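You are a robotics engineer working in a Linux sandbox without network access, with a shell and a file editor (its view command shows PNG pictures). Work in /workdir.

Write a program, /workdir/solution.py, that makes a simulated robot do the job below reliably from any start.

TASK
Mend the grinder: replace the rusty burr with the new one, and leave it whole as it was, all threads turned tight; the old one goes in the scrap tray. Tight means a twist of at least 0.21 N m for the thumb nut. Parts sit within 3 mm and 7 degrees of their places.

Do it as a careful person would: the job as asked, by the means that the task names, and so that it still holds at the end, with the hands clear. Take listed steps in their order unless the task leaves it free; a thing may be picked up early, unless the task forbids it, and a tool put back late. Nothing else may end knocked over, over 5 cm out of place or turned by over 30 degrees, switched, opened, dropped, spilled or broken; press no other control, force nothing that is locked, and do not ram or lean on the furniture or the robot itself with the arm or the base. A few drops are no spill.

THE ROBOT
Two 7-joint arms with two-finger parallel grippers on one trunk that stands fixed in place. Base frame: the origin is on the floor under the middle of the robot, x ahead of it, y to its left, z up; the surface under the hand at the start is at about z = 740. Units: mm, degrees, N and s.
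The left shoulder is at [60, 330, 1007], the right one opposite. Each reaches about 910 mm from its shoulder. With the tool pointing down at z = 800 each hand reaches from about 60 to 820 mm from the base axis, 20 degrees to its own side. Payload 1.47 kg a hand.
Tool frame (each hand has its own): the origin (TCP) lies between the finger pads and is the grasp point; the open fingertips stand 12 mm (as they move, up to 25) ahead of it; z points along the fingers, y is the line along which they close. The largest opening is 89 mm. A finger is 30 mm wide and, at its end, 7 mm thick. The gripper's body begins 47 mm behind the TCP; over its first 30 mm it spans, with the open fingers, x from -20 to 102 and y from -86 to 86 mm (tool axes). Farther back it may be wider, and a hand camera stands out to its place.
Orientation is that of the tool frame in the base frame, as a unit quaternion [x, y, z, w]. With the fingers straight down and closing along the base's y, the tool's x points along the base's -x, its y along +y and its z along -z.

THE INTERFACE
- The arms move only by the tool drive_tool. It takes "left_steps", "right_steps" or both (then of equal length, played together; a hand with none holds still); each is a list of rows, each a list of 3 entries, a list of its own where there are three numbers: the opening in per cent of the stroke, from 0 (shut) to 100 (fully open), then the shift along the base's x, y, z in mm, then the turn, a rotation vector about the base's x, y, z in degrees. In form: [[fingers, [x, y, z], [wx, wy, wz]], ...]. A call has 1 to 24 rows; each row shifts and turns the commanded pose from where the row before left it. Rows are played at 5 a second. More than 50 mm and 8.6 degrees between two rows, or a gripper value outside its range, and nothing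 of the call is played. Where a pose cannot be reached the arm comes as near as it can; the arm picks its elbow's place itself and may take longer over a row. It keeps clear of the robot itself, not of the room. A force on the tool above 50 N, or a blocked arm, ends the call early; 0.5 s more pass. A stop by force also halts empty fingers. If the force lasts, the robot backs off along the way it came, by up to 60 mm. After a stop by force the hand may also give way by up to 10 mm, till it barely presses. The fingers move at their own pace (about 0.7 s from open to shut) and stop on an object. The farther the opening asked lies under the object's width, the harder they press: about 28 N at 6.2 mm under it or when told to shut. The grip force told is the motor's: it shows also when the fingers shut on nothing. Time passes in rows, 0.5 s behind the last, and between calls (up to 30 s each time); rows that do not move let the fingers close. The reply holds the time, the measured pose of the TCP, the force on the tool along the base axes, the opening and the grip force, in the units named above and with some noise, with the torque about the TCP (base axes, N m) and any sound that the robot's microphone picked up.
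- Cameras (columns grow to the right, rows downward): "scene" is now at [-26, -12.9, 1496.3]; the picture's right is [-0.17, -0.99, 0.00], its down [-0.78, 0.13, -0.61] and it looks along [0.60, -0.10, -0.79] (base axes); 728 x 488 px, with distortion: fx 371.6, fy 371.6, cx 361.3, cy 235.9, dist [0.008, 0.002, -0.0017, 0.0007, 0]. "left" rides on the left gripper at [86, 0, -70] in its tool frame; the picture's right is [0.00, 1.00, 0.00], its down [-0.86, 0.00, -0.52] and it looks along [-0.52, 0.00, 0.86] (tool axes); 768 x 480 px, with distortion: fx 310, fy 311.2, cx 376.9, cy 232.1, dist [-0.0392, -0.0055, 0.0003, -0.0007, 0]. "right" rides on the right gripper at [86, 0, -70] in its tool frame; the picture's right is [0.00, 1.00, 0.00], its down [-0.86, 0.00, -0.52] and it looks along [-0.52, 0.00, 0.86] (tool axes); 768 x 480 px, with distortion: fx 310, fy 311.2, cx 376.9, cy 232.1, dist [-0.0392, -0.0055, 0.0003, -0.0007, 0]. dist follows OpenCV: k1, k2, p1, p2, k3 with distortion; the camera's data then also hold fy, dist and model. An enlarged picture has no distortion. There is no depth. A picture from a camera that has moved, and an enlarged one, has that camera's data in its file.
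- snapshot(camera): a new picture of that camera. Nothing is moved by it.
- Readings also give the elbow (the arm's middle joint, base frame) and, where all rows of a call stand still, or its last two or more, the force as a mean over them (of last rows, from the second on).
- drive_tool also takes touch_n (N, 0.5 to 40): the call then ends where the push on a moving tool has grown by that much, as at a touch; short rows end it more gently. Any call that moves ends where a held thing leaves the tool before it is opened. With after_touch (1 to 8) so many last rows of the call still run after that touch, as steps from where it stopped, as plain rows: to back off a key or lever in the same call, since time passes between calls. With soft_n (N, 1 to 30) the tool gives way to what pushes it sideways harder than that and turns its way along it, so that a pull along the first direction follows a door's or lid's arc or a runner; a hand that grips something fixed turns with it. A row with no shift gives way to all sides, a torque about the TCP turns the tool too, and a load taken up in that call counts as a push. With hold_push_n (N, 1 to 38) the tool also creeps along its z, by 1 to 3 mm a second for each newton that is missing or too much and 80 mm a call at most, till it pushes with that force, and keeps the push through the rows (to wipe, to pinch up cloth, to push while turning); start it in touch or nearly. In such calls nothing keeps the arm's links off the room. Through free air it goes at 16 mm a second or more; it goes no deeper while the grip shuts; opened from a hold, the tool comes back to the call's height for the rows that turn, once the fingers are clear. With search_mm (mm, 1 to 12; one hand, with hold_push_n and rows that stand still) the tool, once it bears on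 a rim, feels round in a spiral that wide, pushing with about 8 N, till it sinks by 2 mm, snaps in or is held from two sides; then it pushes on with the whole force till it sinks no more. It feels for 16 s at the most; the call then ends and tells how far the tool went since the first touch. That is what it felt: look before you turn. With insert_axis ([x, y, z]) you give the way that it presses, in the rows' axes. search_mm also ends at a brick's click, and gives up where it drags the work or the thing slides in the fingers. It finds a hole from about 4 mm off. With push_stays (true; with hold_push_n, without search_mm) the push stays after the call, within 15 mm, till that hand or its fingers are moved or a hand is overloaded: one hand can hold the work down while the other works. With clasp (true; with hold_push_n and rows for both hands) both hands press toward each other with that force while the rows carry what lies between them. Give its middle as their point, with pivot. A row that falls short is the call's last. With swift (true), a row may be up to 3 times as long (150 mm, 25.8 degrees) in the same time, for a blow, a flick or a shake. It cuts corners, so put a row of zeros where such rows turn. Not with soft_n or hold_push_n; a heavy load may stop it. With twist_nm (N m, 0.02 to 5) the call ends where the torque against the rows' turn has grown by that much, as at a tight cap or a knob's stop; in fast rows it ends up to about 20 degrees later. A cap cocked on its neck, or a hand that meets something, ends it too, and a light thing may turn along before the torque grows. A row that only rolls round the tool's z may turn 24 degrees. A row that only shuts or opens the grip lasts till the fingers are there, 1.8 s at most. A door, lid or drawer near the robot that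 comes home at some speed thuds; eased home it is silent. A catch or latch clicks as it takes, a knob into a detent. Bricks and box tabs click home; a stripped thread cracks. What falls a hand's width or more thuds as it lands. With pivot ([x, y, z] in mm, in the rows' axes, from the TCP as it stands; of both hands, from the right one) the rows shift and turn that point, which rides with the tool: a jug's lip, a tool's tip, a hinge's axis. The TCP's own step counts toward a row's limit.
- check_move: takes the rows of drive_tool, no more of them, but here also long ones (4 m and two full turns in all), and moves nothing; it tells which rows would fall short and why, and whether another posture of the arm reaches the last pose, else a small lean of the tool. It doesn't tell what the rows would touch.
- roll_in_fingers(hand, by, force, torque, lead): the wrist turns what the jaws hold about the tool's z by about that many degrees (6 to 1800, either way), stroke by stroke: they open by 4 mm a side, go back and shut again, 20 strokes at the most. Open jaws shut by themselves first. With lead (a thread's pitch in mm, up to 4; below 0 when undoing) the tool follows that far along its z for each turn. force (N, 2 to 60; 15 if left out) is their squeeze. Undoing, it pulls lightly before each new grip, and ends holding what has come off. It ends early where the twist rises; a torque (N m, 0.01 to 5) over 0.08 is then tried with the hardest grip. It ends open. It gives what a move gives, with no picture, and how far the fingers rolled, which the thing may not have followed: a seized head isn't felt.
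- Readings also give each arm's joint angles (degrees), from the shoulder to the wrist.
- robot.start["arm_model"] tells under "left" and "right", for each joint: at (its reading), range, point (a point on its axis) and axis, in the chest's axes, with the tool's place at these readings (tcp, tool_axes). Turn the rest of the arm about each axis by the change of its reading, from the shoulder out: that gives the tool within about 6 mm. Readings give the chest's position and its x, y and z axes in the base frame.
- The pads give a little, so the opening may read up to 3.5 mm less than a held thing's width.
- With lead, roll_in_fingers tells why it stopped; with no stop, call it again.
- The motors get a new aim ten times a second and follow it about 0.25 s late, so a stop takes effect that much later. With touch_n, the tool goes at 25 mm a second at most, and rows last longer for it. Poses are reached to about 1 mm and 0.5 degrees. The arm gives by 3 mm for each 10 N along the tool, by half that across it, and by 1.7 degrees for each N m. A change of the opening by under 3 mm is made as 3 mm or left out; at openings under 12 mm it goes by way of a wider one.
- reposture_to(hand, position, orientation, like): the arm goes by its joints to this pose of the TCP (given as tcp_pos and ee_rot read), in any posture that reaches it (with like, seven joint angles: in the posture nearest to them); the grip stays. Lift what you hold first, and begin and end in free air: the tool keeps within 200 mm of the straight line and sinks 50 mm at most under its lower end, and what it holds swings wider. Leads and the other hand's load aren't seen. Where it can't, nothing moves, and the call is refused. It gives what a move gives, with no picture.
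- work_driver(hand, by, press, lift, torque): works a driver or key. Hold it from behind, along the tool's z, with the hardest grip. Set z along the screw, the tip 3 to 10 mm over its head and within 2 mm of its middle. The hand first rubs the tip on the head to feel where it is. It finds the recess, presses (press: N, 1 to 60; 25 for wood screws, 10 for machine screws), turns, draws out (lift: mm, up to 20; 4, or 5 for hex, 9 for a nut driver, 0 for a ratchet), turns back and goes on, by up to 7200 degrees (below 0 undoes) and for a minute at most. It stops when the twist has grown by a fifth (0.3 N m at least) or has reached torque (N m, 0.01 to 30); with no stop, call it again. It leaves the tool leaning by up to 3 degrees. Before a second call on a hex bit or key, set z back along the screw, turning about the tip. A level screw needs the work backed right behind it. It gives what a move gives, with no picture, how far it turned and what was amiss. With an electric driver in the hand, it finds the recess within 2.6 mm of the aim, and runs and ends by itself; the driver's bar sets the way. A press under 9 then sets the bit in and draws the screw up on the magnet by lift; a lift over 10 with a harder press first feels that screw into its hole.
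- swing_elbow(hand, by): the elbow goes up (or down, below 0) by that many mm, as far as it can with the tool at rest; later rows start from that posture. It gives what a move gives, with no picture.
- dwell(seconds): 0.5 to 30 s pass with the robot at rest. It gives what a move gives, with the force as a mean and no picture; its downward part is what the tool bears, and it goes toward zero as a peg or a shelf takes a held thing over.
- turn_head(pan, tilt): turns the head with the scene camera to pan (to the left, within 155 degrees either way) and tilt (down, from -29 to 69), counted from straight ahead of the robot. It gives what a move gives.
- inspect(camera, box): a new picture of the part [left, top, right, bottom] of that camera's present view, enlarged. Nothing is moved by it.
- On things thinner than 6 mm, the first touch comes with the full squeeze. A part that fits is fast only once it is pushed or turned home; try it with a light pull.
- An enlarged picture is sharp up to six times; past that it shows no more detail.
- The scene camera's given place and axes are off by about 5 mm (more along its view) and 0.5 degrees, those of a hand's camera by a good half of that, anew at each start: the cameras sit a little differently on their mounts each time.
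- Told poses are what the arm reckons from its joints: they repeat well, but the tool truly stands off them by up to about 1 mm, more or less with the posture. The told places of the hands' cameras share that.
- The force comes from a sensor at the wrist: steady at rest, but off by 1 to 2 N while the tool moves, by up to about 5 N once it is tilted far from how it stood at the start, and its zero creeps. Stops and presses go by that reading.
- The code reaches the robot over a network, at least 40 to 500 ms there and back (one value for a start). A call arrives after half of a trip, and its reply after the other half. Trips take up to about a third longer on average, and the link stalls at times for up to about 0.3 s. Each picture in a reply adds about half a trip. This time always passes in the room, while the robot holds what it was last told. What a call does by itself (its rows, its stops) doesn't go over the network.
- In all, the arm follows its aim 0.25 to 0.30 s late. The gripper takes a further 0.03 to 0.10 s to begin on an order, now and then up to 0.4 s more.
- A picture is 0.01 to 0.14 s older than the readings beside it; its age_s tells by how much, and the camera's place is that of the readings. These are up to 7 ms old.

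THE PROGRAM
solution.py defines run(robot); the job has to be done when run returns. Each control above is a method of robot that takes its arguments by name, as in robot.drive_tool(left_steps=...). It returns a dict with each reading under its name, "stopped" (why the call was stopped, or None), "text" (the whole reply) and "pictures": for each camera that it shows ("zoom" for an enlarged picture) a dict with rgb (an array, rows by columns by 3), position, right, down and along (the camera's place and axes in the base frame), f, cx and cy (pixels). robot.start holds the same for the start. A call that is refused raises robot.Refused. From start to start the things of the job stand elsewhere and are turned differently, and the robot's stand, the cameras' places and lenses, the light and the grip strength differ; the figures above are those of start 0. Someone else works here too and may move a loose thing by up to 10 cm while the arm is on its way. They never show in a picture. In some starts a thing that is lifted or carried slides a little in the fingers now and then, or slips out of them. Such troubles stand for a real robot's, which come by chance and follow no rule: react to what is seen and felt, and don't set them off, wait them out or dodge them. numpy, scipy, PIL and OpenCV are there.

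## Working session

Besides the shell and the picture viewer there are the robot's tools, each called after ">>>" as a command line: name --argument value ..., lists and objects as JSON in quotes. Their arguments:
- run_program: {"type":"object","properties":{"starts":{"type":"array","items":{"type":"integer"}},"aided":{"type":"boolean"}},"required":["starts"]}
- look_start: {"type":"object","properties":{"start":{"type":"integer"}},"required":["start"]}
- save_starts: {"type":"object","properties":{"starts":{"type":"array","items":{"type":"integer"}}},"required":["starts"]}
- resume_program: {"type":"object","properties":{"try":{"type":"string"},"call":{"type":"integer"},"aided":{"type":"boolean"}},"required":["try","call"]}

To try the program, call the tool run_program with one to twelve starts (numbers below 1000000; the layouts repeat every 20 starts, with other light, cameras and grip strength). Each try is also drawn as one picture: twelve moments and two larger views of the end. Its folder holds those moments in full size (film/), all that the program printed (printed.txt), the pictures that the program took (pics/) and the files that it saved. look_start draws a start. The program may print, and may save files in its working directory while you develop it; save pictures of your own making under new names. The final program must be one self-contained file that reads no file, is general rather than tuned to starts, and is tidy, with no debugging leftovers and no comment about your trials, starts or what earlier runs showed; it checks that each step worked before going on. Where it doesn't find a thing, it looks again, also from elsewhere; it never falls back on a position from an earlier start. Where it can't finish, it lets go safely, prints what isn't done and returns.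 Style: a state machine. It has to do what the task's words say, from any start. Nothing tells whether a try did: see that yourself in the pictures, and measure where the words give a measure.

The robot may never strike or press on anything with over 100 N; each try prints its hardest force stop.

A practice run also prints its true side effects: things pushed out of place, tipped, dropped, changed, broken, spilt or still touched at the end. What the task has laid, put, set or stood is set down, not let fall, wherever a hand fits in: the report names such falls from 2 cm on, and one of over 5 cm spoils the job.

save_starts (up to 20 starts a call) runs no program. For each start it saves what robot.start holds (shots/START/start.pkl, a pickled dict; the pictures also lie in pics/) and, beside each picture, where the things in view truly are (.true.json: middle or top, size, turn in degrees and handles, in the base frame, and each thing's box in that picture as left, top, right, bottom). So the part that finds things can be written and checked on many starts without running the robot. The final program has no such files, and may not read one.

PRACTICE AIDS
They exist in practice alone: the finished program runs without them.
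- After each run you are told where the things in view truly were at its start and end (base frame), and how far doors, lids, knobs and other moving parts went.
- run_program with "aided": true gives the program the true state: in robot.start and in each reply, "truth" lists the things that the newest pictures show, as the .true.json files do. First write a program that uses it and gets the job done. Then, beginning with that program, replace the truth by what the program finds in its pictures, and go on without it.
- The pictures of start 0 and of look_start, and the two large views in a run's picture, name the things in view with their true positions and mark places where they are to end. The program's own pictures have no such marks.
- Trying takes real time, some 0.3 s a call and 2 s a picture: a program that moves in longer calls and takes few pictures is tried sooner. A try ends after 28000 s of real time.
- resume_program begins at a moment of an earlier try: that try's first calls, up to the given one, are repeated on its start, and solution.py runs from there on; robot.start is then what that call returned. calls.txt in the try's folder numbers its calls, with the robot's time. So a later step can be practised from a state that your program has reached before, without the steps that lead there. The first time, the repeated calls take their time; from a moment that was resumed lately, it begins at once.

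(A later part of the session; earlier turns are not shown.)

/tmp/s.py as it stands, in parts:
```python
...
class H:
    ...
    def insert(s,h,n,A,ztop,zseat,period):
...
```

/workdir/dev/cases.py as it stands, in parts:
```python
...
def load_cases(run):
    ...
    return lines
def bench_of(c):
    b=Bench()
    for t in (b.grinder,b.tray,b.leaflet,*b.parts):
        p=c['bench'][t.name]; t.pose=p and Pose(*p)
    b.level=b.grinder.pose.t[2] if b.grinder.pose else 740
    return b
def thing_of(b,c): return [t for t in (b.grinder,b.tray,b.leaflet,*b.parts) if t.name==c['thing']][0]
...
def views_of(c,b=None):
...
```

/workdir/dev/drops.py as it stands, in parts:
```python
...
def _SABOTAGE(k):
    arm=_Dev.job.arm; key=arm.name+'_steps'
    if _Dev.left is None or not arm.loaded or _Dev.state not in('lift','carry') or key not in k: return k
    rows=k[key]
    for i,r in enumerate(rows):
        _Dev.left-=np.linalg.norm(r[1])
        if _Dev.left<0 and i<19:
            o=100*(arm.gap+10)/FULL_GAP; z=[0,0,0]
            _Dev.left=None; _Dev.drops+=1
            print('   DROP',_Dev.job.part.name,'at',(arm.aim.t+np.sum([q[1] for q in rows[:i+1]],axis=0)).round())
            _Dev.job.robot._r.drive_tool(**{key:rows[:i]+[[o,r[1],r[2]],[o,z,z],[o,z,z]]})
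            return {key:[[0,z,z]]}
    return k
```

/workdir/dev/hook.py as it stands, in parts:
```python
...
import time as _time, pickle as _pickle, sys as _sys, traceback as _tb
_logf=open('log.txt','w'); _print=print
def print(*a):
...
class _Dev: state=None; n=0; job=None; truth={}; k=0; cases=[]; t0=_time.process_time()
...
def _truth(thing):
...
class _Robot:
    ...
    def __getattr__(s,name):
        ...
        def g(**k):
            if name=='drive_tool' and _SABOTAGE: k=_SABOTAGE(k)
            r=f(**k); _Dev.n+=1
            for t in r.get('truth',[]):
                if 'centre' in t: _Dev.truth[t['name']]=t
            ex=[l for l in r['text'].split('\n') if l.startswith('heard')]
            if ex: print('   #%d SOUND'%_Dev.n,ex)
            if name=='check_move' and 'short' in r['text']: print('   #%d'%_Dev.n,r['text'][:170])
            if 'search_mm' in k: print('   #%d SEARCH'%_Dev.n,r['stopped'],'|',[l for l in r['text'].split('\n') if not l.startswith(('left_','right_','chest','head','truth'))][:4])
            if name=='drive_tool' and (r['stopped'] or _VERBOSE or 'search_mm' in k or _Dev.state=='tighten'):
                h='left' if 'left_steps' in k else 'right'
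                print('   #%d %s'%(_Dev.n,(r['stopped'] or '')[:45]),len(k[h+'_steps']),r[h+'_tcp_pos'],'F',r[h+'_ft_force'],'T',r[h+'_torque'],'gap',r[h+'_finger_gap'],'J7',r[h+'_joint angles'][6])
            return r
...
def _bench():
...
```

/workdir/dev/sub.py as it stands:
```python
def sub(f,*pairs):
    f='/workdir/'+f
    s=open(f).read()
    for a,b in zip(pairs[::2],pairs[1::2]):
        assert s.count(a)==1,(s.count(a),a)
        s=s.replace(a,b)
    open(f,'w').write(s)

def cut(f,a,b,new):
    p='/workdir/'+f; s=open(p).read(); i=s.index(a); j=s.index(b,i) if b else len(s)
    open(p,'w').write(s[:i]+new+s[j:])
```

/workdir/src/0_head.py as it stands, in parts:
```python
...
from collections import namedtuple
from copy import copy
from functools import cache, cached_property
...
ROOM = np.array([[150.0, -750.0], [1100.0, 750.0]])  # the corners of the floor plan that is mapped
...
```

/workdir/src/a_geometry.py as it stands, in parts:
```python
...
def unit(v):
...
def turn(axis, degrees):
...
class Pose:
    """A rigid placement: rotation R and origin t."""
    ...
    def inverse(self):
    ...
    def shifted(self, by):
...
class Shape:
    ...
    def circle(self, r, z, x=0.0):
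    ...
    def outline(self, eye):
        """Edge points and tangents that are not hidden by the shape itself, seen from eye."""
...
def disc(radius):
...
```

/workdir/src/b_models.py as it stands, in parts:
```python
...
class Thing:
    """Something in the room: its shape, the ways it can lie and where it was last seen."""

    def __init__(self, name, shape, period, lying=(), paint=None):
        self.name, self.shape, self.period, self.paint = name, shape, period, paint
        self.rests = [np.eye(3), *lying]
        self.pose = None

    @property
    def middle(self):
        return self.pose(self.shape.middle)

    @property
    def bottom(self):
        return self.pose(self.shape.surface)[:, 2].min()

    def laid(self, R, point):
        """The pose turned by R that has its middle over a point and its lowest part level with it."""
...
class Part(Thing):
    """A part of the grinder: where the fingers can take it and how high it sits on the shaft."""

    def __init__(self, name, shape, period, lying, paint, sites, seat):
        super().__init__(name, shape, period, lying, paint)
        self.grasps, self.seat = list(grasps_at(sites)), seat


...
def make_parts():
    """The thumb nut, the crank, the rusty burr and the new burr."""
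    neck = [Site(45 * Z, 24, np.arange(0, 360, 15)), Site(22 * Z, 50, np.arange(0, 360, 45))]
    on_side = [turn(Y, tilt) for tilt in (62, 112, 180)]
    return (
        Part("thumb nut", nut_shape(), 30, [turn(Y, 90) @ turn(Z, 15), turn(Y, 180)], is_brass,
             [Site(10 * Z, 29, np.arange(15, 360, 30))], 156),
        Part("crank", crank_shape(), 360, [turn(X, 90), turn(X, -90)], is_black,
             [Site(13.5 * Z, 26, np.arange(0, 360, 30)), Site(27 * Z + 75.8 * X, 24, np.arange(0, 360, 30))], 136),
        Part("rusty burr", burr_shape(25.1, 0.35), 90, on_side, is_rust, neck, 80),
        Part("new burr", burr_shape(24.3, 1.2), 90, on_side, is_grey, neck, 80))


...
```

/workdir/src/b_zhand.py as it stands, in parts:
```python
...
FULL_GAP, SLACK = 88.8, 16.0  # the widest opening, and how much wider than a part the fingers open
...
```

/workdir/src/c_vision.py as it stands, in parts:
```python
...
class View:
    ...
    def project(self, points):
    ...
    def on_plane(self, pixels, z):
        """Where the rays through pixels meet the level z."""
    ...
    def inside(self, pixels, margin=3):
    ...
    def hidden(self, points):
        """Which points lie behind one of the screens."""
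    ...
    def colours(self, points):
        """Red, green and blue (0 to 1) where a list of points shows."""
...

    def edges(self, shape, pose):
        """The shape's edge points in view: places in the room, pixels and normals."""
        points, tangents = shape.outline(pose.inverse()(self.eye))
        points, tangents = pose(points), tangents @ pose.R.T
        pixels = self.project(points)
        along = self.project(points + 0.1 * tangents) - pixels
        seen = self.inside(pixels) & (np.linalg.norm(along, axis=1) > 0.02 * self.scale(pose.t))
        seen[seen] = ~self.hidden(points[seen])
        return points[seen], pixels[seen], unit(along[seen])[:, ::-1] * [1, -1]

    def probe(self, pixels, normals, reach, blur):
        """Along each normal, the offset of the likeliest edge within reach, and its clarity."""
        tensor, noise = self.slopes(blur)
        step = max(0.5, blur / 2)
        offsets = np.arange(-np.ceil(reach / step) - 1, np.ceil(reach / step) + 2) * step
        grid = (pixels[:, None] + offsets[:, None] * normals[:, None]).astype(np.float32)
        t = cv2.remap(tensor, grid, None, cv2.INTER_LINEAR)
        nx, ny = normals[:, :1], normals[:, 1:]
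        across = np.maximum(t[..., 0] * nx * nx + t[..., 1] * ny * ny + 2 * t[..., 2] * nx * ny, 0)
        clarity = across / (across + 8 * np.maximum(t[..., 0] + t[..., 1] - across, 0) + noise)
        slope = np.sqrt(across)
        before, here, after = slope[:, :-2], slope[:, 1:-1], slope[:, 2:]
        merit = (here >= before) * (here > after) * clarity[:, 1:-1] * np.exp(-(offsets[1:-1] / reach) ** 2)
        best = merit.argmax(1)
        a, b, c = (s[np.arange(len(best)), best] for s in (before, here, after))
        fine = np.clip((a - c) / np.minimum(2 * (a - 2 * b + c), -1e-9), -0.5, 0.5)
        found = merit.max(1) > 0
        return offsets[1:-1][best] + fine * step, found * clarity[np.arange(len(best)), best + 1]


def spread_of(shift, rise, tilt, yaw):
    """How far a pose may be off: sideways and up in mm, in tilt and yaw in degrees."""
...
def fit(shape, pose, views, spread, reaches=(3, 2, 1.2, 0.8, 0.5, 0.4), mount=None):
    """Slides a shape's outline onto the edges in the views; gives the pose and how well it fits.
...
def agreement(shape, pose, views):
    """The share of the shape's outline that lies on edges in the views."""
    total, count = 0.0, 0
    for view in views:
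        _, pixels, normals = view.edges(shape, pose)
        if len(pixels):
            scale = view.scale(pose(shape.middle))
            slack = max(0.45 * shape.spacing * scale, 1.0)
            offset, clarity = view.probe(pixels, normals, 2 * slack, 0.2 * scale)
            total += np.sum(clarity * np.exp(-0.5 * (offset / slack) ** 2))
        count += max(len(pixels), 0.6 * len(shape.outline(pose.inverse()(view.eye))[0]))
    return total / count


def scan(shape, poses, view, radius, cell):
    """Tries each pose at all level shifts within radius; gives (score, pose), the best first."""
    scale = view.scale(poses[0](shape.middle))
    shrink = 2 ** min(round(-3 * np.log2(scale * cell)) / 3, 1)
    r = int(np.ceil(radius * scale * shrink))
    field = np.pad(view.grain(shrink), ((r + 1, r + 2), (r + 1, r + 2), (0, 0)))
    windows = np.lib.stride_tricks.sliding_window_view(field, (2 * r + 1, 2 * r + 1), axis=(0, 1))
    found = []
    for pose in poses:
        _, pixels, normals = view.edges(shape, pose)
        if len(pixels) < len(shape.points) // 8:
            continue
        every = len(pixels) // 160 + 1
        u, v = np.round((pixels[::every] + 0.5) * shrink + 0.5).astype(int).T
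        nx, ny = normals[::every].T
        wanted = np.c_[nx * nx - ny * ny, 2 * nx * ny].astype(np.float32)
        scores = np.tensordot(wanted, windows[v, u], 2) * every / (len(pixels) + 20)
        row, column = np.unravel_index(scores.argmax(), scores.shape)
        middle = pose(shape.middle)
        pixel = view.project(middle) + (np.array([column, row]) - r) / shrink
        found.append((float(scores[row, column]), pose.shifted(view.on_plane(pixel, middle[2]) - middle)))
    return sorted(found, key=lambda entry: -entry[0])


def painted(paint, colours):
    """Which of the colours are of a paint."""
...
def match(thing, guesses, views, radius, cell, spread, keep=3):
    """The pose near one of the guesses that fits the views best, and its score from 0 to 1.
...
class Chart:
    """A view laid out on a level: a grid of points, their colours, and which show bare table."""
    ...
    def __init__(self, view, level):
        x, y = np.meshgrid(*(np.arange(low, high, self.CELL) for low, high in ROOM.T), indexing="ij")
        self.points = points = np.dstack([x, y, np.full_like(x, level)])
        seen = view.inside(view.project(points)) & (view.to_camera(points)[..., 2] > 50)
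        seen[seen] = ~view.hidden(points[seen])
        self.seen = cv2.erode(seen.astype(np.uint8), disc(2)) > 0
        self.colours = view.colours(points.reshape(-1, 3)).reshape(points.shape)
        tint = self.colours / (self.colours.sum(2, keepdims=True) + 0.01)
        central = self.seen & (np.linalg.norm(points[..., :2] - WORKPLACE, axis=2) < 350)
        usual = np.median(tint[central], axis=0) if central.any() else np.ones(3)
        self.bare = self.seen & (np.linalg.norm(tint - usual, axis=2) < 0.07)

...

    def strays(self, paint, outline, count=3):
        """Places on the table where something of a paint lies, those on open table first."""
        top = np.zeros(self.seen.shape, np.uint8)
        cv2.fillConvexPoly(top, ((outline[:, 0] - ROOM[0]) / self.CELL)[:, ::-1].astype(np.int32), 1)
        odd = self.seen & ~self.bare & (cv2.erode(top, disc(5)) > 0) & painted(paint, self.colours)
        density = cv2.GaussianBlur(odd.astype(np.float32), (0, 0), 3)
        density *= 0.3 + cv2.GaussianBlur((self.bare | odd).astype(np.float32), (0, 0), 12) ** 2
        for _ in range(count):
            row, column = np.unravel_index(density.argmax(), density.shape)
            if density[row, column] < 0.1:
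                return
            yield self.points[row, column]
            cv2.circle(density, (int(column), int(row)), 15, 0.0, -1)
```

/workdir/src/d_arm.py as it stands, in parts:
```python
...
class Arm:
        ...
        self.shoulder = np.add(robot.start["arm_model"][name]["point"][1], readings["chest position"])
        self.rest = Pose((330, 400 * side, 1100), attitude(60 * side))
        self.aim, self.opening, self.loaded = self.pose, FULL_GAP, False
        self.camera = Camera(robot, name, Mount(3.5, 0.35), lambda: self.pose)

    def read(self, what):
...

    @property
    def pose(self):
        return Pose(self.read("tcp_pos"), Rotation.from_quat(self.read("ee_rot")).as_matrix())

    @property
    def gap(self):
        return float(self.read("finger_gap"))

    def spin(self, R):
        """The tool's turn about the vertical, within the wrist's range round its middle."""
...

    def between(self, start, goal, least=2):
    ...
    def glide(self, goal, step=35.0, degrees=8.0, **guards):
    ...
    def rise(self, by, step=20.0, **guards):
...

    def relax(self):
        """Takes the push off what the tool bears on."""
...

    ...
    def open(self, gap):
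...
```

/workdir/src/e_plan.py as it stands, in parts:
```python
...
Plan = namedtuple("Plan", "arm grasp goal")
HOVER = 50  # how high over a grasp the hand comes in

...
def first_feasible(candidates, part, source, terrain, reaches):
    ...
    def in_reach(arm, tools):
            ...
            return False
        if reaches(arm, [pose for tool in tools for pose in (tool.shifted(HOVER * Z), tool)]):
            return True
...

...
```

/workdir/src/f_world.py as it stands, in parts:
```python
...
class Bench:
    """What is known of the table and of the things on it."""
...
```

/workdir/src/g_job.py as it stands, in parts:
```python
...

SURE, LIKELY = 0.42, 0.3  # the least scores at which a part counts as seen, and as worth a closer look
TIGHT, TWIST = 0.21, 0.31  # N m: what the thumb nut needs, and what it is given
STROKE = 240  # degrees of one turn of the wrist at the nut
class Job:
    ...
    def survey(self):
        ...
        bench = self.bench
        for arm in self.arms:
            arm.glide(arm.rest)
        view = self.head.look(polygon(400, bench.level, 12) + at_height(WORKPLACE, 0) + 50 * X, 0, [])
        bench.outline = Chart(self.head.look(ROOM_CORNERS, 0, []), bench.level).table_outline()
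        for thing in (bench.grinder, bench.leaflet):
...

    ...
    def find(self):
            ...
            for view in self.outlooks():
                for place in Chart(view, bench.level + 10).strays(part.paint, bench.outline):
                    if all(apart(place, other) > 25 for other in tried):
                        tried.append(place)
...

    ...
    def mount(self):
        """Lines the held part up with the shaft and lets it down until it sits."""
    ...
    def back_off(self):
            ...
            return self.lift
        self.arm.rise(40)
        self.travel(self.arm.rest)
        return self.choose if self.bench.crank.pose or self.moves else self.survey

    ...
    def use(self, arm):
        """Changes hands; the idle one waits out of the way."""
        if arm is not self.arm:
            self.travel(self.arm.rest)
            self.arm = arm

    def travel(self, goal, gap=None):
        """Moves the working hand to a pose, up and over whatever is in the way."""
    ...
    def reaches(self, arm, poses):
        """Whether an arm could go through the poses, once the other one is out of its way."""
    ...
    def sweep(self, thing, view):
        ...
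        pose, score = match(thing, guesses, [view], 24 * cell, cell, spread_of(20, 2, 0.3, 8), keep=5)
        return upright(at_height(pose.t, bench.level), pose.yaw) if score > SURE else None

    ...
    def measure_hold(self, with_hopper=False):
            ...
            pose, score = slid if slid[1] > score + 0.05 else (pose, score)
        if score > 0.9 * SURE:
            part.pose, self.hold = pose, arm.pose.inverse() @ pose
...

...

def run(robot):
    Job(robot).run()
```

View /tmp/a.png

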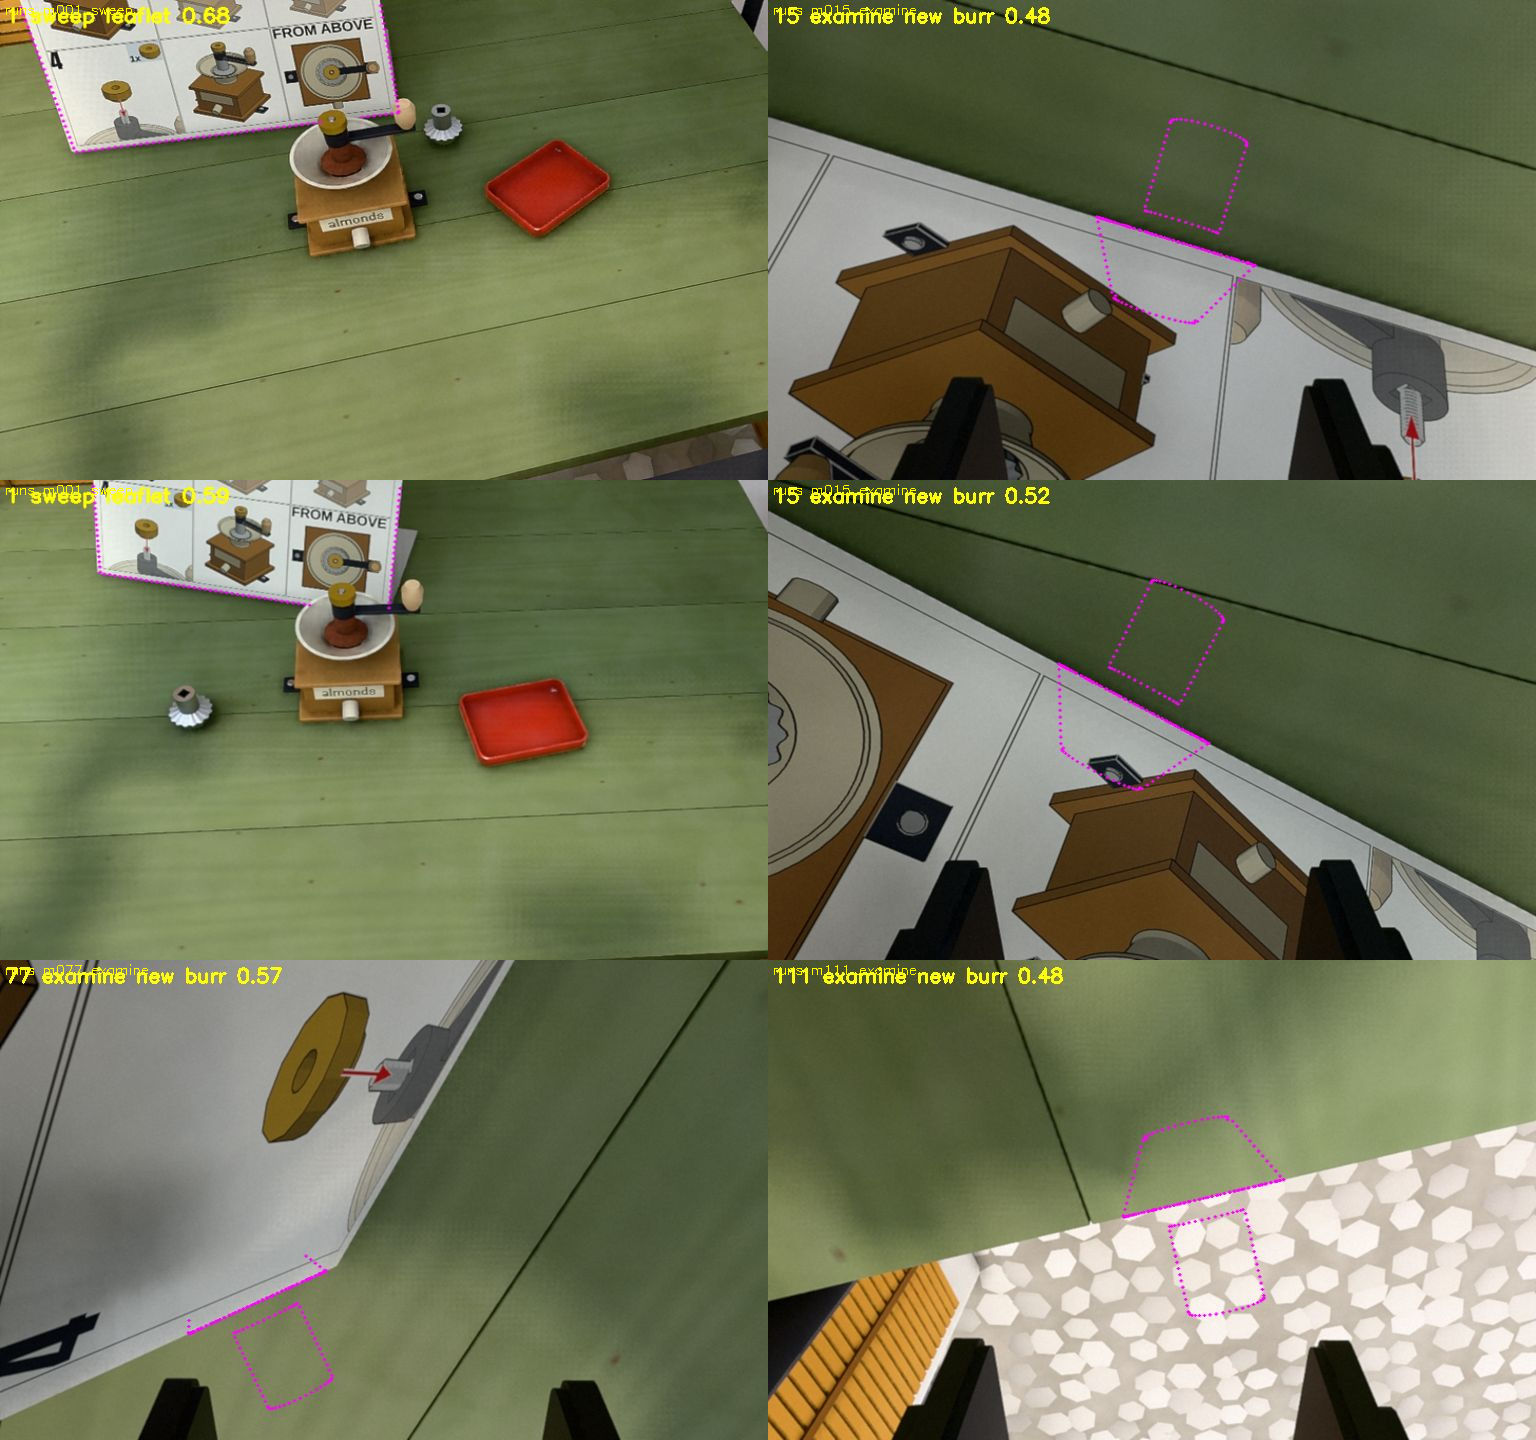

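```bash
cd /workdir && python - <<'E'
import sys; sys.path.insert(0,'dev')
from sub import *
cut('src/c_vision.py','    def edges(self, shape, pose):','    def probe(','''    def silhouette(self, shape, pose):
        """The shape's edge points, thinned where they pile up in the picture: places, pixels and normals."""
        points, tangents = shape.outline(pose.inverse()(self.eye))
        points, tangents = pose(points), tangents @ pose.R.T
        pixels, scale = self.project(points), self.scale(pose(shape.middle))
        along = self.project(points + 0.1 * tangents) - pixels
        kept = np.flatnonzero(np.linalg.norm(along, axis=1) > 0.02 * scale)
        cells = np.round(pixels[kept] / (shape.spacing * scale)) @ [1, 1e5]
        kept = kept[np.sort(np.unique(cells, return_index=True)[1])]
        return points[kept], pixels[kept], unit(along[kept])[:, ::-1] * [1, -1]

    def edges(self, shape, pose):
        """The part of the silhouette that is in view."""
        points, pixels, normals = self.silhouette(shape, pose)
        seen = self.inside(pixels)
        seen[seen] = ~self.hidden(points[seen])
        return points[seen], pixels[seen], normals[seen]

''')
sub('src/c_vision.py','0.6 * len(shape.outline(pose.inverse()(view.eye))[0]))','0.6 * len(view.silhouette(shape, pose)[0]))',
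'if len(pixels) < len(shape.points) // 8:','if len(pixels) < len(shape.points) // 12:')
E
cat > /tmp/t5.py <<'E'
import sys; sys.path.insert(0,'/workdir/dev')
from cases import *
from collections import defaultdict
N={'new burr':'burr','crank':'grinder crank'}
S=defaultdict(list)
for run in ('019_start1','019_start4','019_start7','019_start8','018_start5','018_start6','017_start2','017_start3'):
    for c in load_cases(run):
        if c['who'] in('confirm','examine','measure_hold') and c['pose'] is not None and c['score']>0.3:
            b=bench_of(c); th=thing_of(b,c); p=Pose(*c['pose']); t=c['truth'].get(N.get(th.name,th.name))
            if not t: continue
            d=np.linalg.norm(p(th.shape.middle)-t['centre']); ok=d<9 and abs(p.tilt-t['tilt'])<10
            if not ok and d<40: continue
            v=views_of(c,b)[0]
            q,s=fit(th.shape,p,[v],spread_of(1,1,1,2),(1,.6,.4))
            pts=q(th.shape.sparse); pts=pts[v.inside(v.project(pts))&~v.hidden(pts)]
            share=painted(th.paint,v.colours(pts)).mean() if len(pts) else -1
            S[th.name,ok,c['who']].append((c['score'],s,share))
for k in sorted(S):
    a=np.array(S[k]); f=lambda x:np.percentile(x,[0,20,50,100]).round(2)
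    print(k,len(a),'old',f(a[:,0]),'new',f(a[:,1]),'paint',f(a[:,2]))
E
python /tmp/t5.py
```

```text
Still running in the background as job /tmp/bash_jobs.1000/d4ed469c1040 (pid 4119).
```

```bash
cat /tmp/bash_jobs.1000/d4ed469c1040/stdout /tmp/bash_jobs.1000/d4ed469c1040/stderr; uptime
```

```text
('crank', np.True_, 'confirm') 41 old [0.51 0.62 0.66 0.79] new [0.5  0.6  0.65 0.82] paint [0.37 0.49 0.52 0.73]
('crank', np.True_, 'examine') 7 old [0.34 0.36 0.69 0.75] new [0.34 0.36 0.7  0.76] paint [0.43 0.55 0.63 0.69]
('crank', np.True_, 'measure_hold') 28 old [0.46 0.61 0.66 0.77] new [0.44 0.61 0.65 0.78] paint [0.46 0.48 0.58 0.68]
('new burr', np.False_, 'confirm') 11 old [0.33 0.45 0.5  0.55] new [0.29 0.31 0.34 0.41] paint [0.57 0.58 0.59 0.65]
('new burr', np.False_, 'examine') 62 old [0.3  0.32 0.48 0.67] new [0.18 0.3  0.31 0.48] paint [0.34 0.51 0.6  1.  ]
('new burr', np.True_, 'confirm') 29 old [0.62 0.87 0.89 0.96] new [0.85 0.88 0.91 0.97] paint [0.68 0.78 0.89 0.99]
('new burr', np.True_, 'examine') 7 old [0.89 0.9  0.9  0.92] new [0.9  0.91 0.92 0.93] paint [0.89 0.89 0.89 0.92]
('new burr', np.True_, 'measure_hold') 48 old [0.74 0.82 0.86 0.89] new [0.77 0.83 0.87 0.9 ] paint [0.64 0.81 0.85 0.89]
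('rusty burr', np.True_, 'confirm') 27 old [0.48 0.61 0.72 0.87] new [0.6  0.75 0.76 0.88] paint [0.91 0.94 0.96 0.99]
('rusty burr', np.True_, 'examine') 2 old [0.56 0.58 0.61 0.65] new [0.64 0.65 0.67 0.7 ] paint [0.88 0.9  0.92 0.96]
('rusty burr', np.True_, 'measure_hold') 11 old [0.67 0.69 0.73 0.84] new [0.72 0.78 0.79 0.87] paint [0.88 0.91 0.92 0.96]
('thumb nut', np.True_, 'confirm') 36 old [0.82 0.85 0.86 0.95] new [0.83 0.85 0.87 0.95] paint [0.39 0.89 0.92 1.  ]
('thumb nut', np.True_, 'examine') 3 old [0.73 0.73 0.73 0.87] new [0.76 0.76 0.78 0.9 ] paint [0.99 0.99 1.   1.  ]
('thumb nut', np.True_, 'measure_hold') 19 old [0.78 0.87 0.9  0.93] new [0.8  0.88 0.9  0.94] paint [0.95 0.96 0.97 0.99]
 18:00:54 up  3:46,  0 users,  load average: 0.93, 0.90, 0.57
```

```bash
cd /workdir && python - <<'E'
import sys,re; sys.path.insert(0,'dev')
from sub import *
sub('dev/cases.py','''def bench_of(c):
    b=Bench()
''','''_B=Bench()
def bench_of(c):
    b=_B
''')
sub('src/b_models.py',
'''    """A part of the grinder: where the fingers can take it and how high it sits on the shaft."""

    def __init__(self, name, shape, period, lying, paint, sites, seat):
        super().__init__(name, shape, period, lying, paint)
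''','''    """A part of the grinder: where the fingers can take it and how high it sits on the shaft."""

    def __init__(self, name, shape, period, lying, paint, sure, sites, seat):
        super().__init__(name, shape, period, lying, paint, sure)
''',
'''    """Something in the room: its shape, the ways it can lie and where it was last seen."""

    def __init__(self, name, shape, period, lying=(), paint=None):
        self.name, self.shape, self.period, self.paint = name, shape, period, paint
''','''    """Something in the room: its shape, the ways it can lie and where it was last seen.

    It counts as seen where its outline scores over sure, and as worth a closer look over likely.
    """

    def __init__(self, name, shape, period, lying=(), paint=None, sure=0.35):
        self.name, self.shape, self.period, self.paint = name, shape, period, paint
        self.sure, self.likely = sure, 0.7 * sure
''',
'turn(Y, 180)], is_brass,','turn(Y, 180)], is_brass, 0.55,',
'turn(X, -90)], is_black,','turn(X, -90)], is_black, 0.42,',
'is_rust, neck','is_rust, 0.45, neck','is_grey, neck','is_grey, 0.55, neck')
s=open('src/g_job.py').read()
s=s.replace('SURE, LIKELY = 0.42, 0.3  # the least scores at which a part counts as seen, and as worth a closer look\n','')
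s=s.replace('pose.yaw) if score > SURE else None','pose.yaw) if score > thing.sure else None')
s=s.replace('0.9 * SURE','0.85 * part.sure').replace('SURE','part.sure').replace('LIKELY','part.likely')
open('src/g_job.py','w').write(s)
sub('src/g_job.py','''                for place in Chart(view, bench.level + 10).strays(part.paint, bench.outline):
''','''                for place in Chart(view, bench.level).strays(part.paint, bench.outline, 0.1 if anyhow else 0.3):
''')
cut('src/c_vision.py','    def strays(self',None,'''    def strays(self, paint, outline, least):
        """Places on the table where something of a paint lies, those on open table first."""
        top = np.zeros(self.seen.shape, np.uint8)
        cv2.fillConvexPoly(top, ((outline[:, 0] - ROOM[0]) / self.CELL)[:, ::-1].astype(np.int32), 1)
        odd = self.seen & ~self.bare & (cv2.erode(top, disc(5)) > 0) & painted(paint, self.colours)
        density = cv2.GaussianBlur(odd.astype(np.float32), (0, 0), 3)
        density *= 0.3 + cv2.GaussianBlur((self.bare | odd).astype(np.float32), (0, 0), 12) ** 2
        for _ in range(3):
            row, column = np.unravel_index(density.argmax(), density.shape)
            if density[row, column] < least:
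                return
            point = self.points[row, column]
            yield self.view.on_plane(self.view.project(point), point[2] + 12)
            cv2.circle(density, (int(column), int(row)), 15, 0.0, -1)
''')
sub('src/c_vision.py','''        self.points = points = np.dstack([x, y, np.full_like(x, level)])
''','''        points = np.dstack([x, y, np.full_like(x, level)])
        self.view, self.points = view, points
''')
sub('dev/hook.py','''            ex=[l for''','''            if name in('drive_tool','reposture_to','swing_elbow'):
                h=k.get('hand') or ('left' if 'left_steps' in k else 'right'); a=_Dev.job.arms[h=='right']
                _jf.write('%d %s %s %s %s spin %.0f J %s el %s\\n'%(_Dev.n,name[:4],_Dev.state,h,np.round(r[h+'_tcp_pos']),a.spin(Rotation.from_quat(r[h+'_ee_rot']).as_matrix()),np.round(r[h+'_joint angles']).astype(int).tolist(),np.round(r[h+'_elbow']).astype(int).tolist())); _jf.flush()
            ex=[l for''',
'''_logf=open(''','''_jf=open('joints.txt','w'); _logf=open(''',
'''def run(robot):''','''_strays=Chart.strays
def _strays2(self,paint,outline,least):
    v=self.view
    _Dev.cases.append(dict(k=_Dev.k,who='strays',thing=_Dev.job.part.name,pose=None,score=0,outline=outline,truth=dict(_Dev.truth),bench=_bench(),
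        views=[dict(f=v.f,c=v.centre,told=(v.told.t,v.told.R),corr=(v.mount.correction.t,v.mount.correction.R),n=v._n,hand=v._hand)]))
    L=list(_strays(self,paint,outline,least)); print('   strays #%d'%_Dev.n,'hand' if v._hand else 'head',[p[:2].round().tolist() for p in L],_truth(_Dev.job.part)); return L
Chart.strays=_strays2
def run(robot):''')
# drops: only once the part is clear of the stud, and stay open for good
sub('dev/drops.py','o=100*(arm.gap+10)/FULL_GAP','o=min(100,100*(arm.gap+16)/FULL_GAP)',
'''            return {key:[[0,z,z]]}''','''            _Dev.job.robot._r.drive_tool(**{key:[[o,[0,0,20],z],[o,z,z]]})
            return {key:[[0,z,z]]}''')
E
cat > dev/rep.py <<'E'
"""compact digest of a run: python dev/rep.py RUN [from [to]]"""
import sys,re,subprocess
L=subprocess.run(['python','/workdir/dev/short.py']+sys.argv[1:],capture_output=True,text=True).stdout.split('\n')
out=[];short=0
for l in L:
    if not l or re.search(r'hopper_offset|hopper trim|calibrate_mount|^camera|^#\d+ stop \d+ \(\w+\) |^#\d+  \d|^(CHECK|LIFT|CARRY|SET_DOWN|CALIBRATE|SURVEY|UNSCREW) |read_stack',l): continue
    if 'fall short' in l:
        short+=1
        if short<=1: out.append(l[:120])
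        continue
    if short>1: out.append('(+%d short)'%(short-1))
    short=0
    m=re.match(r'm\d+ #\d+ (\w+) ([a-z ]+) (\d\.\d\d)',l)
    if m and m.group(1)=='examine' and float(m.group(3))<0.4: continue
    if m and m.group(1) in('confirm','measure_hold','sweep') and float(m.group(3))>0.6: continue
    out.append(l[:150])
print('\n'.join(out))
E
dev/build.sh dev/hook.py
```

```text
(no output)
```

>>> run_program --starts '[7]' --aided true

```text
start 7: the program ran to its end; ended at 502 s after 278 calls; force stops 0; side effects: none; picture: runs/021_start7/film.png
truly, at the start (base frame, mm): burr middle [535.0, 191.0, 768.0], turned -89.0 degrees; grinder crank middle [570.0, 2.0, 897.0], turned -90.0 degrees; thumb nut middle [570.0, 40.0, 903.0], turned -90.0 degrees; rusty burr middle [570.0, 40.0, 848.0], turned -90.0 degrees; scrap top [619.0, -183.0, 744.0], turned -97.0 degrees
truly, at the end (base frame, mm): burr middle [570.0, 40.0, 848.0], turned -90.0 degrees; grinder crank middle [570.0, 3.0, 897.0], turned -90.0 degrees; thumb nut middle [570.0, 40.0, 903.0], turned 130.0 degrees; rusty burr middle [616.0, -184.0, 772.0], turned -90.0 degrees; scrap top [619.0, -183.0, 744.0], turned -97.0 degrees
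The new burr slipped out of the fingers.
The grinder is mended.
```

```bash
cd /workdir && python dev/rep.py 021_start7 | cut -c1-150; awk '{k=$3$4; if(k!=p || $3=="calibrate"||$3=="find") print; p=k}' runs/021_start7/joints.txt | sed 's/driv //; s/\. */ /g' | cut -c1-125 | head -80
```

```text
#19 stop 16 (right hand): the force on  23 [570.3, 41.3, 936.5] F [0, 0.3, 0.5] T [-0.09, 0.02, 0] gap 0.0 J7 -29.4
FIND #27 t=78 left new burr None
strays #28 hand [[525, 188]]  TRUE [535, 191, 768] yaw -89.0 tilt 0
m016 #31 examine new burr 0.91 [535.1 192.3 740.4 yaw 1.2 tilt 0.1] TRUE [535, 191, 768] yaw -89.0 tilt 0
TAKE #31 t=83 left thumb nut table
plan left from [570.  41. 925.] spin 75 lean 0 to [410. 110. 769.] spin 75 lean 0 goal [410.0 110.0 740.5 yaw -0.3 tilt 0] cost 0.4
plan left from - to [410.  89. 770.] spin 133 lean 0 goal [410.0 90.0 740.5 yaw -120.3 tilt 0] cost 0.4
TAKE #101 t=205 left crank table
plan right from [570.  41. 906.] spin -90 lean 0 to [390. -33. 770.] spin -90 lean 0 goal [390.2 -32.7 740.5 yaw -90.3 tilt 0] cost 0.0
m029 #110 confirm crank 0.53 [570.5 40.7 876.1 yaw -89.7 tilt 1.2] TRUE [570, 2, 896] yaw -90.0 tilt 3
plan right from - to [390. -29. 770.] spin -91 lean 6 goal [390.2 -32.7 740.5 yaw -90.3 tilt 0] cost 0.0
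#117 stop 8 (right hand): the force on t 24 [389.7, -29.3, 768.9] F [0.3, 0.2, 0.1] T [-0.1, 0.04, 0.01] gap 25.9 J7 -69.9
TAKE #121 t=237 right rusty burr tray
plan right from [571.  42. 881.] spin -90 lean 0 to [ 617. -182.  805.] spin -90 lean 0 goal [617.2 -182.3 744.5 yaw -90.0 tilt 0] cost 0.0
plan right from - to [ 616. -182.  806.] spin -90 lean 0 goal [617.2 -182.3 744.5 yaw -90.0 tilt 0] cost 0.0
#137 stop 8 (right hand): the force on t 24 [615.4, -182.2, 805.3] F [0.4, 0.5, -2.2] T [-0.1, 0.08, 0] gap 24.0 J7 -99.2
TAKE #141 t=266 right new burr shaft
plan left from [535. 192. 801.] spin 76 lean 0 to [571.  41. 881.] spin 75 lean 0 goal [570.6 40.9 820.5 yaw -0.3 tilt 0] cost 0.1
m040 #152 measure_hold new burr 0.31 [534.7 192.6 770.3 yaw 4.6 tilt 3.5] TRUE [535, 191, 768] yaw -93.0 tilt 0
m041 #153 measure_hold new burr 0.36 [535.2 189.6 747.4 yaw -2.8 tilt 2.3] TRUE [535, 191, 768] yaw -93.0 tilt 0
plan left from - to [430. 210. 821.] spin 75 lean 0 goal [430.0 210.0 740.5 yaw -0.3 tilt 0] cost 0.1
#155 stop 1 (left hand): the held thing  1 [534.1, 191.2, 835.9] F [-0.4, -0.5, 0.3] T [0.07, -0.04, -0.01] gap 0.0 J7 -49.9
The new burr slipped out of the fingers.
RECOVER #155 t=285 left new burr table
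FIND #158 t=292 left new burr None
strays #159 hand [[524, 197]]  TRUE [535, 191, 768] yaw -93.0 tilt 0
m042 #162 examine new burr 0.91 [534.7 191.8 740.5 yaw -3.1 tilt 0.1] TRUE [535, 191, 768] yaw -93.0 tilt 0
TAKE #162 t=294 left new burr shaft
plan left from [535. 192. 801.] spin 72 lean 0 to [571.  41. 881.] spin 75 lean 0 goal [570.6 40.9 820.5 yaw -0.3 tilt 0] cost 0.1
plan left from - to [571.  41. 881.] spin 75 lean 0 goal [570.6 40.9 820.5 yaw -0.3 tilt 0] cost 0.1
MOUNT #173 t=310 left new burr shaft
TAKE #181 t=323 left crank shaft
plan left from [390. -32. 769.] spin 90 lean 0 to [570.  41. 906.] spin 90 lean 0 goal [569.9 41.0 876.5 yaw -90.3 tilt 0] cost 0.0
plan left from - to [570.  41. 905.] spin 89 lean 1 goal [569.9 41.0 876.5 yaw -90.3 tilt 0] cost 0.0
MOUNT #196 t=343 left crank shaft
m059 #203 confirm crank 0.59 [569.7 41.1 875.8 yaw -90.7 tilt 1.1] TRUE [570, 2, 896] yaw -90.0 tilt 3
TAKE #203 t=352 left thumb nut shaft
plan left from [409.  90. 769.] spin 73 lean 1 to [570.  41. 925.] spin 75 lean 0 goal [569.7 40.6 896.5 yaw -120.3 tilt 0] cost 0.4
plan left from - to [570.  40. 925.] spin 75 lean 1 goal [569.7 40.6 896.5 yaw -120.3 tilt 0] cost 0.4
MOUNT #215 t=367 left thumb nut shaft
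#219 stop 10 (left hand): the force on t 15 [570.1, 40.8, 932.1] F [-0.3, -0.6, 0] T [0.11, -0.06, -0.01] gap 28.8 J7 -47.5
SCREW #220 t=374 left thumb nut shaft
#259 stop 20 (left hand): the torque gre 20 [570, 40.6, 926.2] F [-1.2, -0.4, 0.3] T [-0.12, -0.02, -0.07] gap 28.8 J7 -96.5
TIGHTEN #259 t=475 left thumb nut shaft
FINISH #277 t=496 left thumb nut shaft
The grinder is mended.
1 survey left [ 330 400 1100 ] spin 60 J [39, -49, -31, 127, -23, 97, -105] el [-72, 471, 1233]
2 survey right [ 330 -400 1099 ] spin -60 J [39, -49, -31, 127, -23, 97, -105] el [-71, -473, 1233]
5 calibrate right [558 40 990 ] spin -15 J [56, 33, -29, 71, 16, 79, -137] el [192, -179, 1227]
7 calibrate right [558 40 990 ] spin -195 J [72, 43, -60, 70, 36, 85, 33] el [170, -134, 1202]
9 calibrate right [558 40 965 ] spin -105 J [66, 38, -44, 74, 26, 78, -52] el [178, -154, 1216]
11 calibrate right [558 40 991 ] spin -40 J [58, 34, -32, 72, 18, 80, -113] el [189, -175, 1226]
13 calibrate right [558 40 991 ] spin -220 J [74, 45, -63, 70, 39, 86, 57] el [168, -129, 1198]
15 calibrate right [558 40 965 ] spin -130 J [68, 39, -48, 74, 28, 79, -29] el [175, -148, 1213]
17 calibrate right [558 40 965 ] spin -130 J [68, 39, -48, 74, 28, 79, -28] el [175, -148, 1213]
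18 calibrate right [570 42 958 ] spin -130 J [65, 41, -47, 71, 29, 79, -29] el [187, -145, 1203]
19 calibrate right [570 41 936 ] spin -130 J [66, 42, -46, 74, 29, 76, -29] el [186, -142, 1201]
20 calibrate right [570 41 966 ] spin -130 J [65, 41, -46, 70, 28, 80, -28] el [188, -148, 1205]
21 calibrate right [ 330 -400 1099 ] spin -60 J [63, -63, -38, 125, -35, 108, -89] el [-20, -560, 1179]
22 calibrate left [572 41 991 ] spin 15 J [57, 26, -36, 83, 15, 75, -145] el [177, 206, 1251]
24 calibrate left [570 42 991 ] spin 196 J [75, 39, -67, 82, 36, 82, 24] el [158, 149, 1222]
26 calibrate left [571 41 966 ] spin 105 J [67, 31, -50, 86, 24, 74, -60] el [168, 178, 1239]
30 find left [524 188 861 ] spin 75 J [67, 17, -52, 122, 18, 49, -100] el [144, 239, 1278]
34 take left [569 41 975 ] spin 75 J [65, 29, -46, 86, 21, 74, -88] el [169, 188, 1245]
39 unscrew left [570 41 925 ] spin 75 J [64, 31, -44, 91, 23, 67, -90] el [173, 181, 1238]
92 lift left [569 41 973 ] spin 255 J [79, 45, -75, 84, 44, 83, 79] el [151, 125, 1203]
95 carry left [410 90 800 ] spin 133 J [98, 18, -62, 137, 27, 37, -32] el [90, 210, 1278]
96 set_down left [410 90 779 ] spin 133 J [92, 21, -56, 137, 32, 34, -36] el [98, 194, 1269]
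102 take left [411 90 832 ] spin 133 J [106, 12, -71, 137, 18, 40, -26] el [87, 243, 1290]
106 take right [569 41 957 ] spin -90 J [69, 44, -54, 71, 35, 81, -71] el [181, -134, 1196]
112 lift right [570 41 955 ] spin -90 J [69, 44, -53, 71, 35, 81, -71] el [182, -134, 1195]
115 carry right [389 -29 800 ] spin -91 J [105, 29, -63, 128, 31, 47, -68] el [62, -159, 1251]
116 set_down right [389 -29 779 ] spin -91 J [102, 32, -58, 128, 34, 44, -69] el [68, -148, 1242]
124 take right [389 -29 832 ] spin -91 J [110, 25, -68, 127, 25, 50, -64] el [58, -180, 1264]
131 lift right [570 41 985 ] spin -90 J [67, 43, -53, 67, 33, 85, -70] el [186, -141, 1199]
134 carry right [ 615 -182 832 ] spin -90 J [58, 42, -53, 99, 38, 59, -98] el [212, -165, 1203]
136 set_down right [ 616 -182 813 ] spin -90 J [57, 44, -52, 100, 39, 57, -99] el [217, -162, 1196]
142 take right [ 329 -401 1099 ] spin -60 J [54, -57, -36, 126, -30, 103, -96] el [-47, -528, 1201]
145 take left [535 192 850 ] spin 76 J [128, -49, -99, 116, -54, 67, -51] el [240, 478, 1193]
151 lift left [534 192 831 ] spin 76 J [128, -50, -101, 118, -57, 65, -50] el [244, 480, 1187]
155 carry left [534 191 836 ] spin 76 J [128, -50, -101, 117, -56, 65, -50] el [243, 480, 1188]
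156 recover left [534 191 836 ] spin 76 J [128, -50, -101, 117, -56, 65, -50] el [243, 479, 1188]
161 find left [524 197 861 ] spin 75 J [124, -48, -96, 119, -53, 67, -53] el [226, 484, 1200]
165 take left [535 192 851 ] spin 72 J [127, -49, -99, 117, -54, 66, -55] el [239, 480, 1192]
170 lift left [535 192 830 ] spin 72 J [128, -50, -102, 117, -56, 64, -54] el [244, 480, 1186]
173 carry left [572 41 984 ] spin 75 J [160, -47, -103, 82, -46, 86, -50] el [288, 357, 1197]
175 mount left [570 41 976 ] spin 75 J [160, -48, -103, 83, -46, 86, -49] el [288, 359, 1196]
184 take left [570 41 943 ] spin 75 J [159, -50, -103, 86, -48, 82, -48] el [295, 366, 1186]
193 lift left [390 -32 798 ] spin 90 J [163, -47, -109, 119, -54, 58, -7] el [292, 347, 1193]
196 carry left [570 41 951 ] spin 89 J [159, -47, -105, 86, -46, 81, -34] el [288, 361, 1196]
198 mount left [570 41 944 ] spin 89 J [159, -48, -106, 87, -47, 80, -34] el [289, 362, 1194]
206 take left [409 90 831 ] spin 73 J [132, -44, -93, 133, -54, 59, -34] el [236, 445, 1218]
212 lift left [409 90 798 ] spin 73 J [136, -44, -100, 134, -58, 55, -31] el [248, 438, 1211]
215 carry left [569 40 952 ] spin 75 J [159, -48, -104, 87, -47, 81, -48] el [288, 363, 1195]
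217 mount left [570 41 945 ] spin 75 J [158, -48, -104, 88, -47, 80, -48] el [289, 367, 1193]
221 screw left [570 41 932 ] spin 75 J [158, -49, -105, 89, -48, 79, -48] el [292, 368, 1189]
260 tighten left [570 41 926 ] spin 20 J [157, -63, -92, 87, -62, 90, -96] el [321, 383, 1139]
278 finish left [ 330 400 1101 ] spin 60 J [92, -82, -34, 121, -47, 129, -67] el [101, 613, 1090]
```

```bash
cd /workdir && python - <<'E'
import sys,re; sys.path.insert(0,'dev')
from sub import *
sub('src/d_arm.py','''    def spin(self, R):''','''    @property
    def twisted(self):
        """Whether the elbow has crept so far round that the shoulder's joints may run out."""
        joints = self.read("joint angles")
        return abs(joints[0]) > 120 or abs(joints[2]) > 65

    def spin(self, R):''',
'''    def relax(self):''','''    def untwist(self):
        """Goes by its joints to its place of rest, with the elbow over the line from shoulder to wrist."""
        self.readings.update(self.robot.reposture_to(
            hand=self.name, position=self.rest.t.tolist(), like=[0, -45, 0, 125, 0, 90, -120],
            orientation=Rotation.from_matrix(self.rest.R).as_quat().tolist()))
        self.aim = self.pose

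    def relax(self):''')
sub('src/g_job.py','''        for arm in self.arms:
            arm.glide(arm.rest)
''','''        for arm in self.arms:
            arm.glide(arm.rest)
            arm.untwist()
''',
'''        self.arm.rise(40)
        self.travel(self.arm.rest)
        return''','''        with suppress(Blocked):
            self.arm.rise(100)
        with suppress(Blocked):
            self.travel(self.arm.rest)
        self.arm.untwist()
        return''',
'''        if arm is not self.arm:
            self.travel(self.arm.rest)
            self.arm = arm
''','''        if arm is not self.arm or (arm.twisted and not arm.loaded):
            self.withdraw()
            self.arm = arm

    def withdraw(self):
        self.travel(self.arm.rest)
        self.arm.untwist()
''',
'''            self.travel(self.arm.rest)
        yield self.head''','''            self.withdraw()
        yield self.head''')
sub('src/0_head.py','from copy import copy','from contextlib import suppress\nfrom copy import copy')
sub('src/e_plan.py','''        if reaches(arm, [pose for tool in tools for pose in (tool.shifted(HOVER * Z), tool)]):''',
'''        if reaches(arm, [tool.shifted(height * Z) for tool in tools for height in (HEADROOM, 0, HEADROOM)]):''',
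'''HOVER = 50  # how high over a grasp the hand comes in''','''HOVER, HEADROOM = 50, 105  # how high over a grasp the hand comes in, and how high it may have to lift''')
E
dev/build.sh dev/hook.py dev/drops.py
```

```text
(no output)
```

>>> run_program --starts '[1,4,7]' --aided true

```text
start 1: the program ran to its end; ended at 557 s after 282 calls; force stops 0; side effects: none; picture: runs/022_start1/film.png
truly, at the start (base frame, mm): burr middle [671.0, -85.0, 768.0], turned 172.0 degrees; grinder crank middle [570.0, 2.0, 897.0], turned -90.0 degrees; thumb nut middle [570.0, 40.0, 903.0], turned -90.0 degrees; rusty burr middle [570.0, 40.0, 848.0], turned -90.0 degrees; scrap top [543.0, -192.0, 744.0], turned -61.0 degrees; scrap tray middle [543.0, -192.0, 751.0], turned -61.0 degrees
truly, at the end (base frame, mm): burr middle [670.0, 18.0, 762.0], turned 152.0 degrees; grinder crank middle [239.0, 163.0, 753.0], turned -127.0 degrees; thumb nut middle [496.0, 73.0, 751.0], turned 37.0 degrees; rusty burr middle [539.0, -189.0, 772.0], turned -91.0 degrees; scrap top [543.0, -192.0, 744.0], turned -61.0 degrees
The thumb nut slipped out of the fingers.
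The crank slipped out of the fingers.
The new burr slipped out of the fingers.
Giving up: there is no way to move the new burr.
Not done: the new burr on the shaft, the crank on the shaft, the thumb nut on and tight.

start 4: the program ran to its end; ended at 634 s after 353 calls; force stops 0; side effects: none; picture: runs/022_start4/film.png
truly, at the start (base frame, mm): burr middle [520.0, 227.0, 768.0], turned 56.0 degrees; grinder crank middle [570.0, 2.0, 897.0], turned -90.0 degrees; thumb nut middle [570.0, 40.0, 903.0], turned -90.0 degrees; rusty burr middle [570.0, 40.0, 848.0], turned -90.0 degrees; scrap top [489.0, -161.0, 744.0], turned -80.0 degrees; scrap tray middle [489.0, -161.0, 751.0], turned -80.0 degrees
truly, at the end (base frame, mm): burr middle [570.0, 40.0, 848.0], turned 90.0 degrees; grinder crank middle [570.0, 3.0, 897.0], turned -90.0 degrees; thumb nut middle [570.0, 40.0, 903.0], turned -170.0 degrees; rusty burr middle [490.0, -172.0, 772.0], turned -90.0 degrees; scrap top [490.0, -172.0, 744.0], turned -77.0 degrees
The thumb nut slipped out of the fingers.
The crank slipped out of the fingers.
The new burr slipped out of the fingers.
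The grinder is mended.

start 7: the program ran to its end; ended at 669 s after 354 calls; force stops 0; side effects: none; picture: runs/022_start7/film.png
truly, at the start (base frame, mm): burr middle [535.0, 191.0, 768.0], turned -89.0 degrees; grinder crank middle [570.0, 2.0, 897.0], turned -90.0 degrees; thumb nut middle [570.0, 40.0, 903.0], turned -90.0 degrees; rusty burr middle [570.0, 40.0, 848.0], turned -90.0 degrees; scrap top [619.0, -183.0, 744.0], turned -97.0 degrees
truly, at the end (base frame, mm): burr middle [570.0, 39.0, 848.0], turned -180.0 degrees; grinder crank middle [570.0, 3.0, 897.0], turned -91.0 degrees; thumb nut middle [570.0, 40.0, 903.0], turned -172.0 degrees; rusty burr middle [620.0, -184.0, 772.0], turned -90.0 degrees; scrap top [619.0, -183.0, 744.0], turned -97.0 degrees
The thumb nut slipped out of the fingers.
The crank slipped out of the fingers.
The new burr slipped out of the fingers.
The grinder is mended.
```

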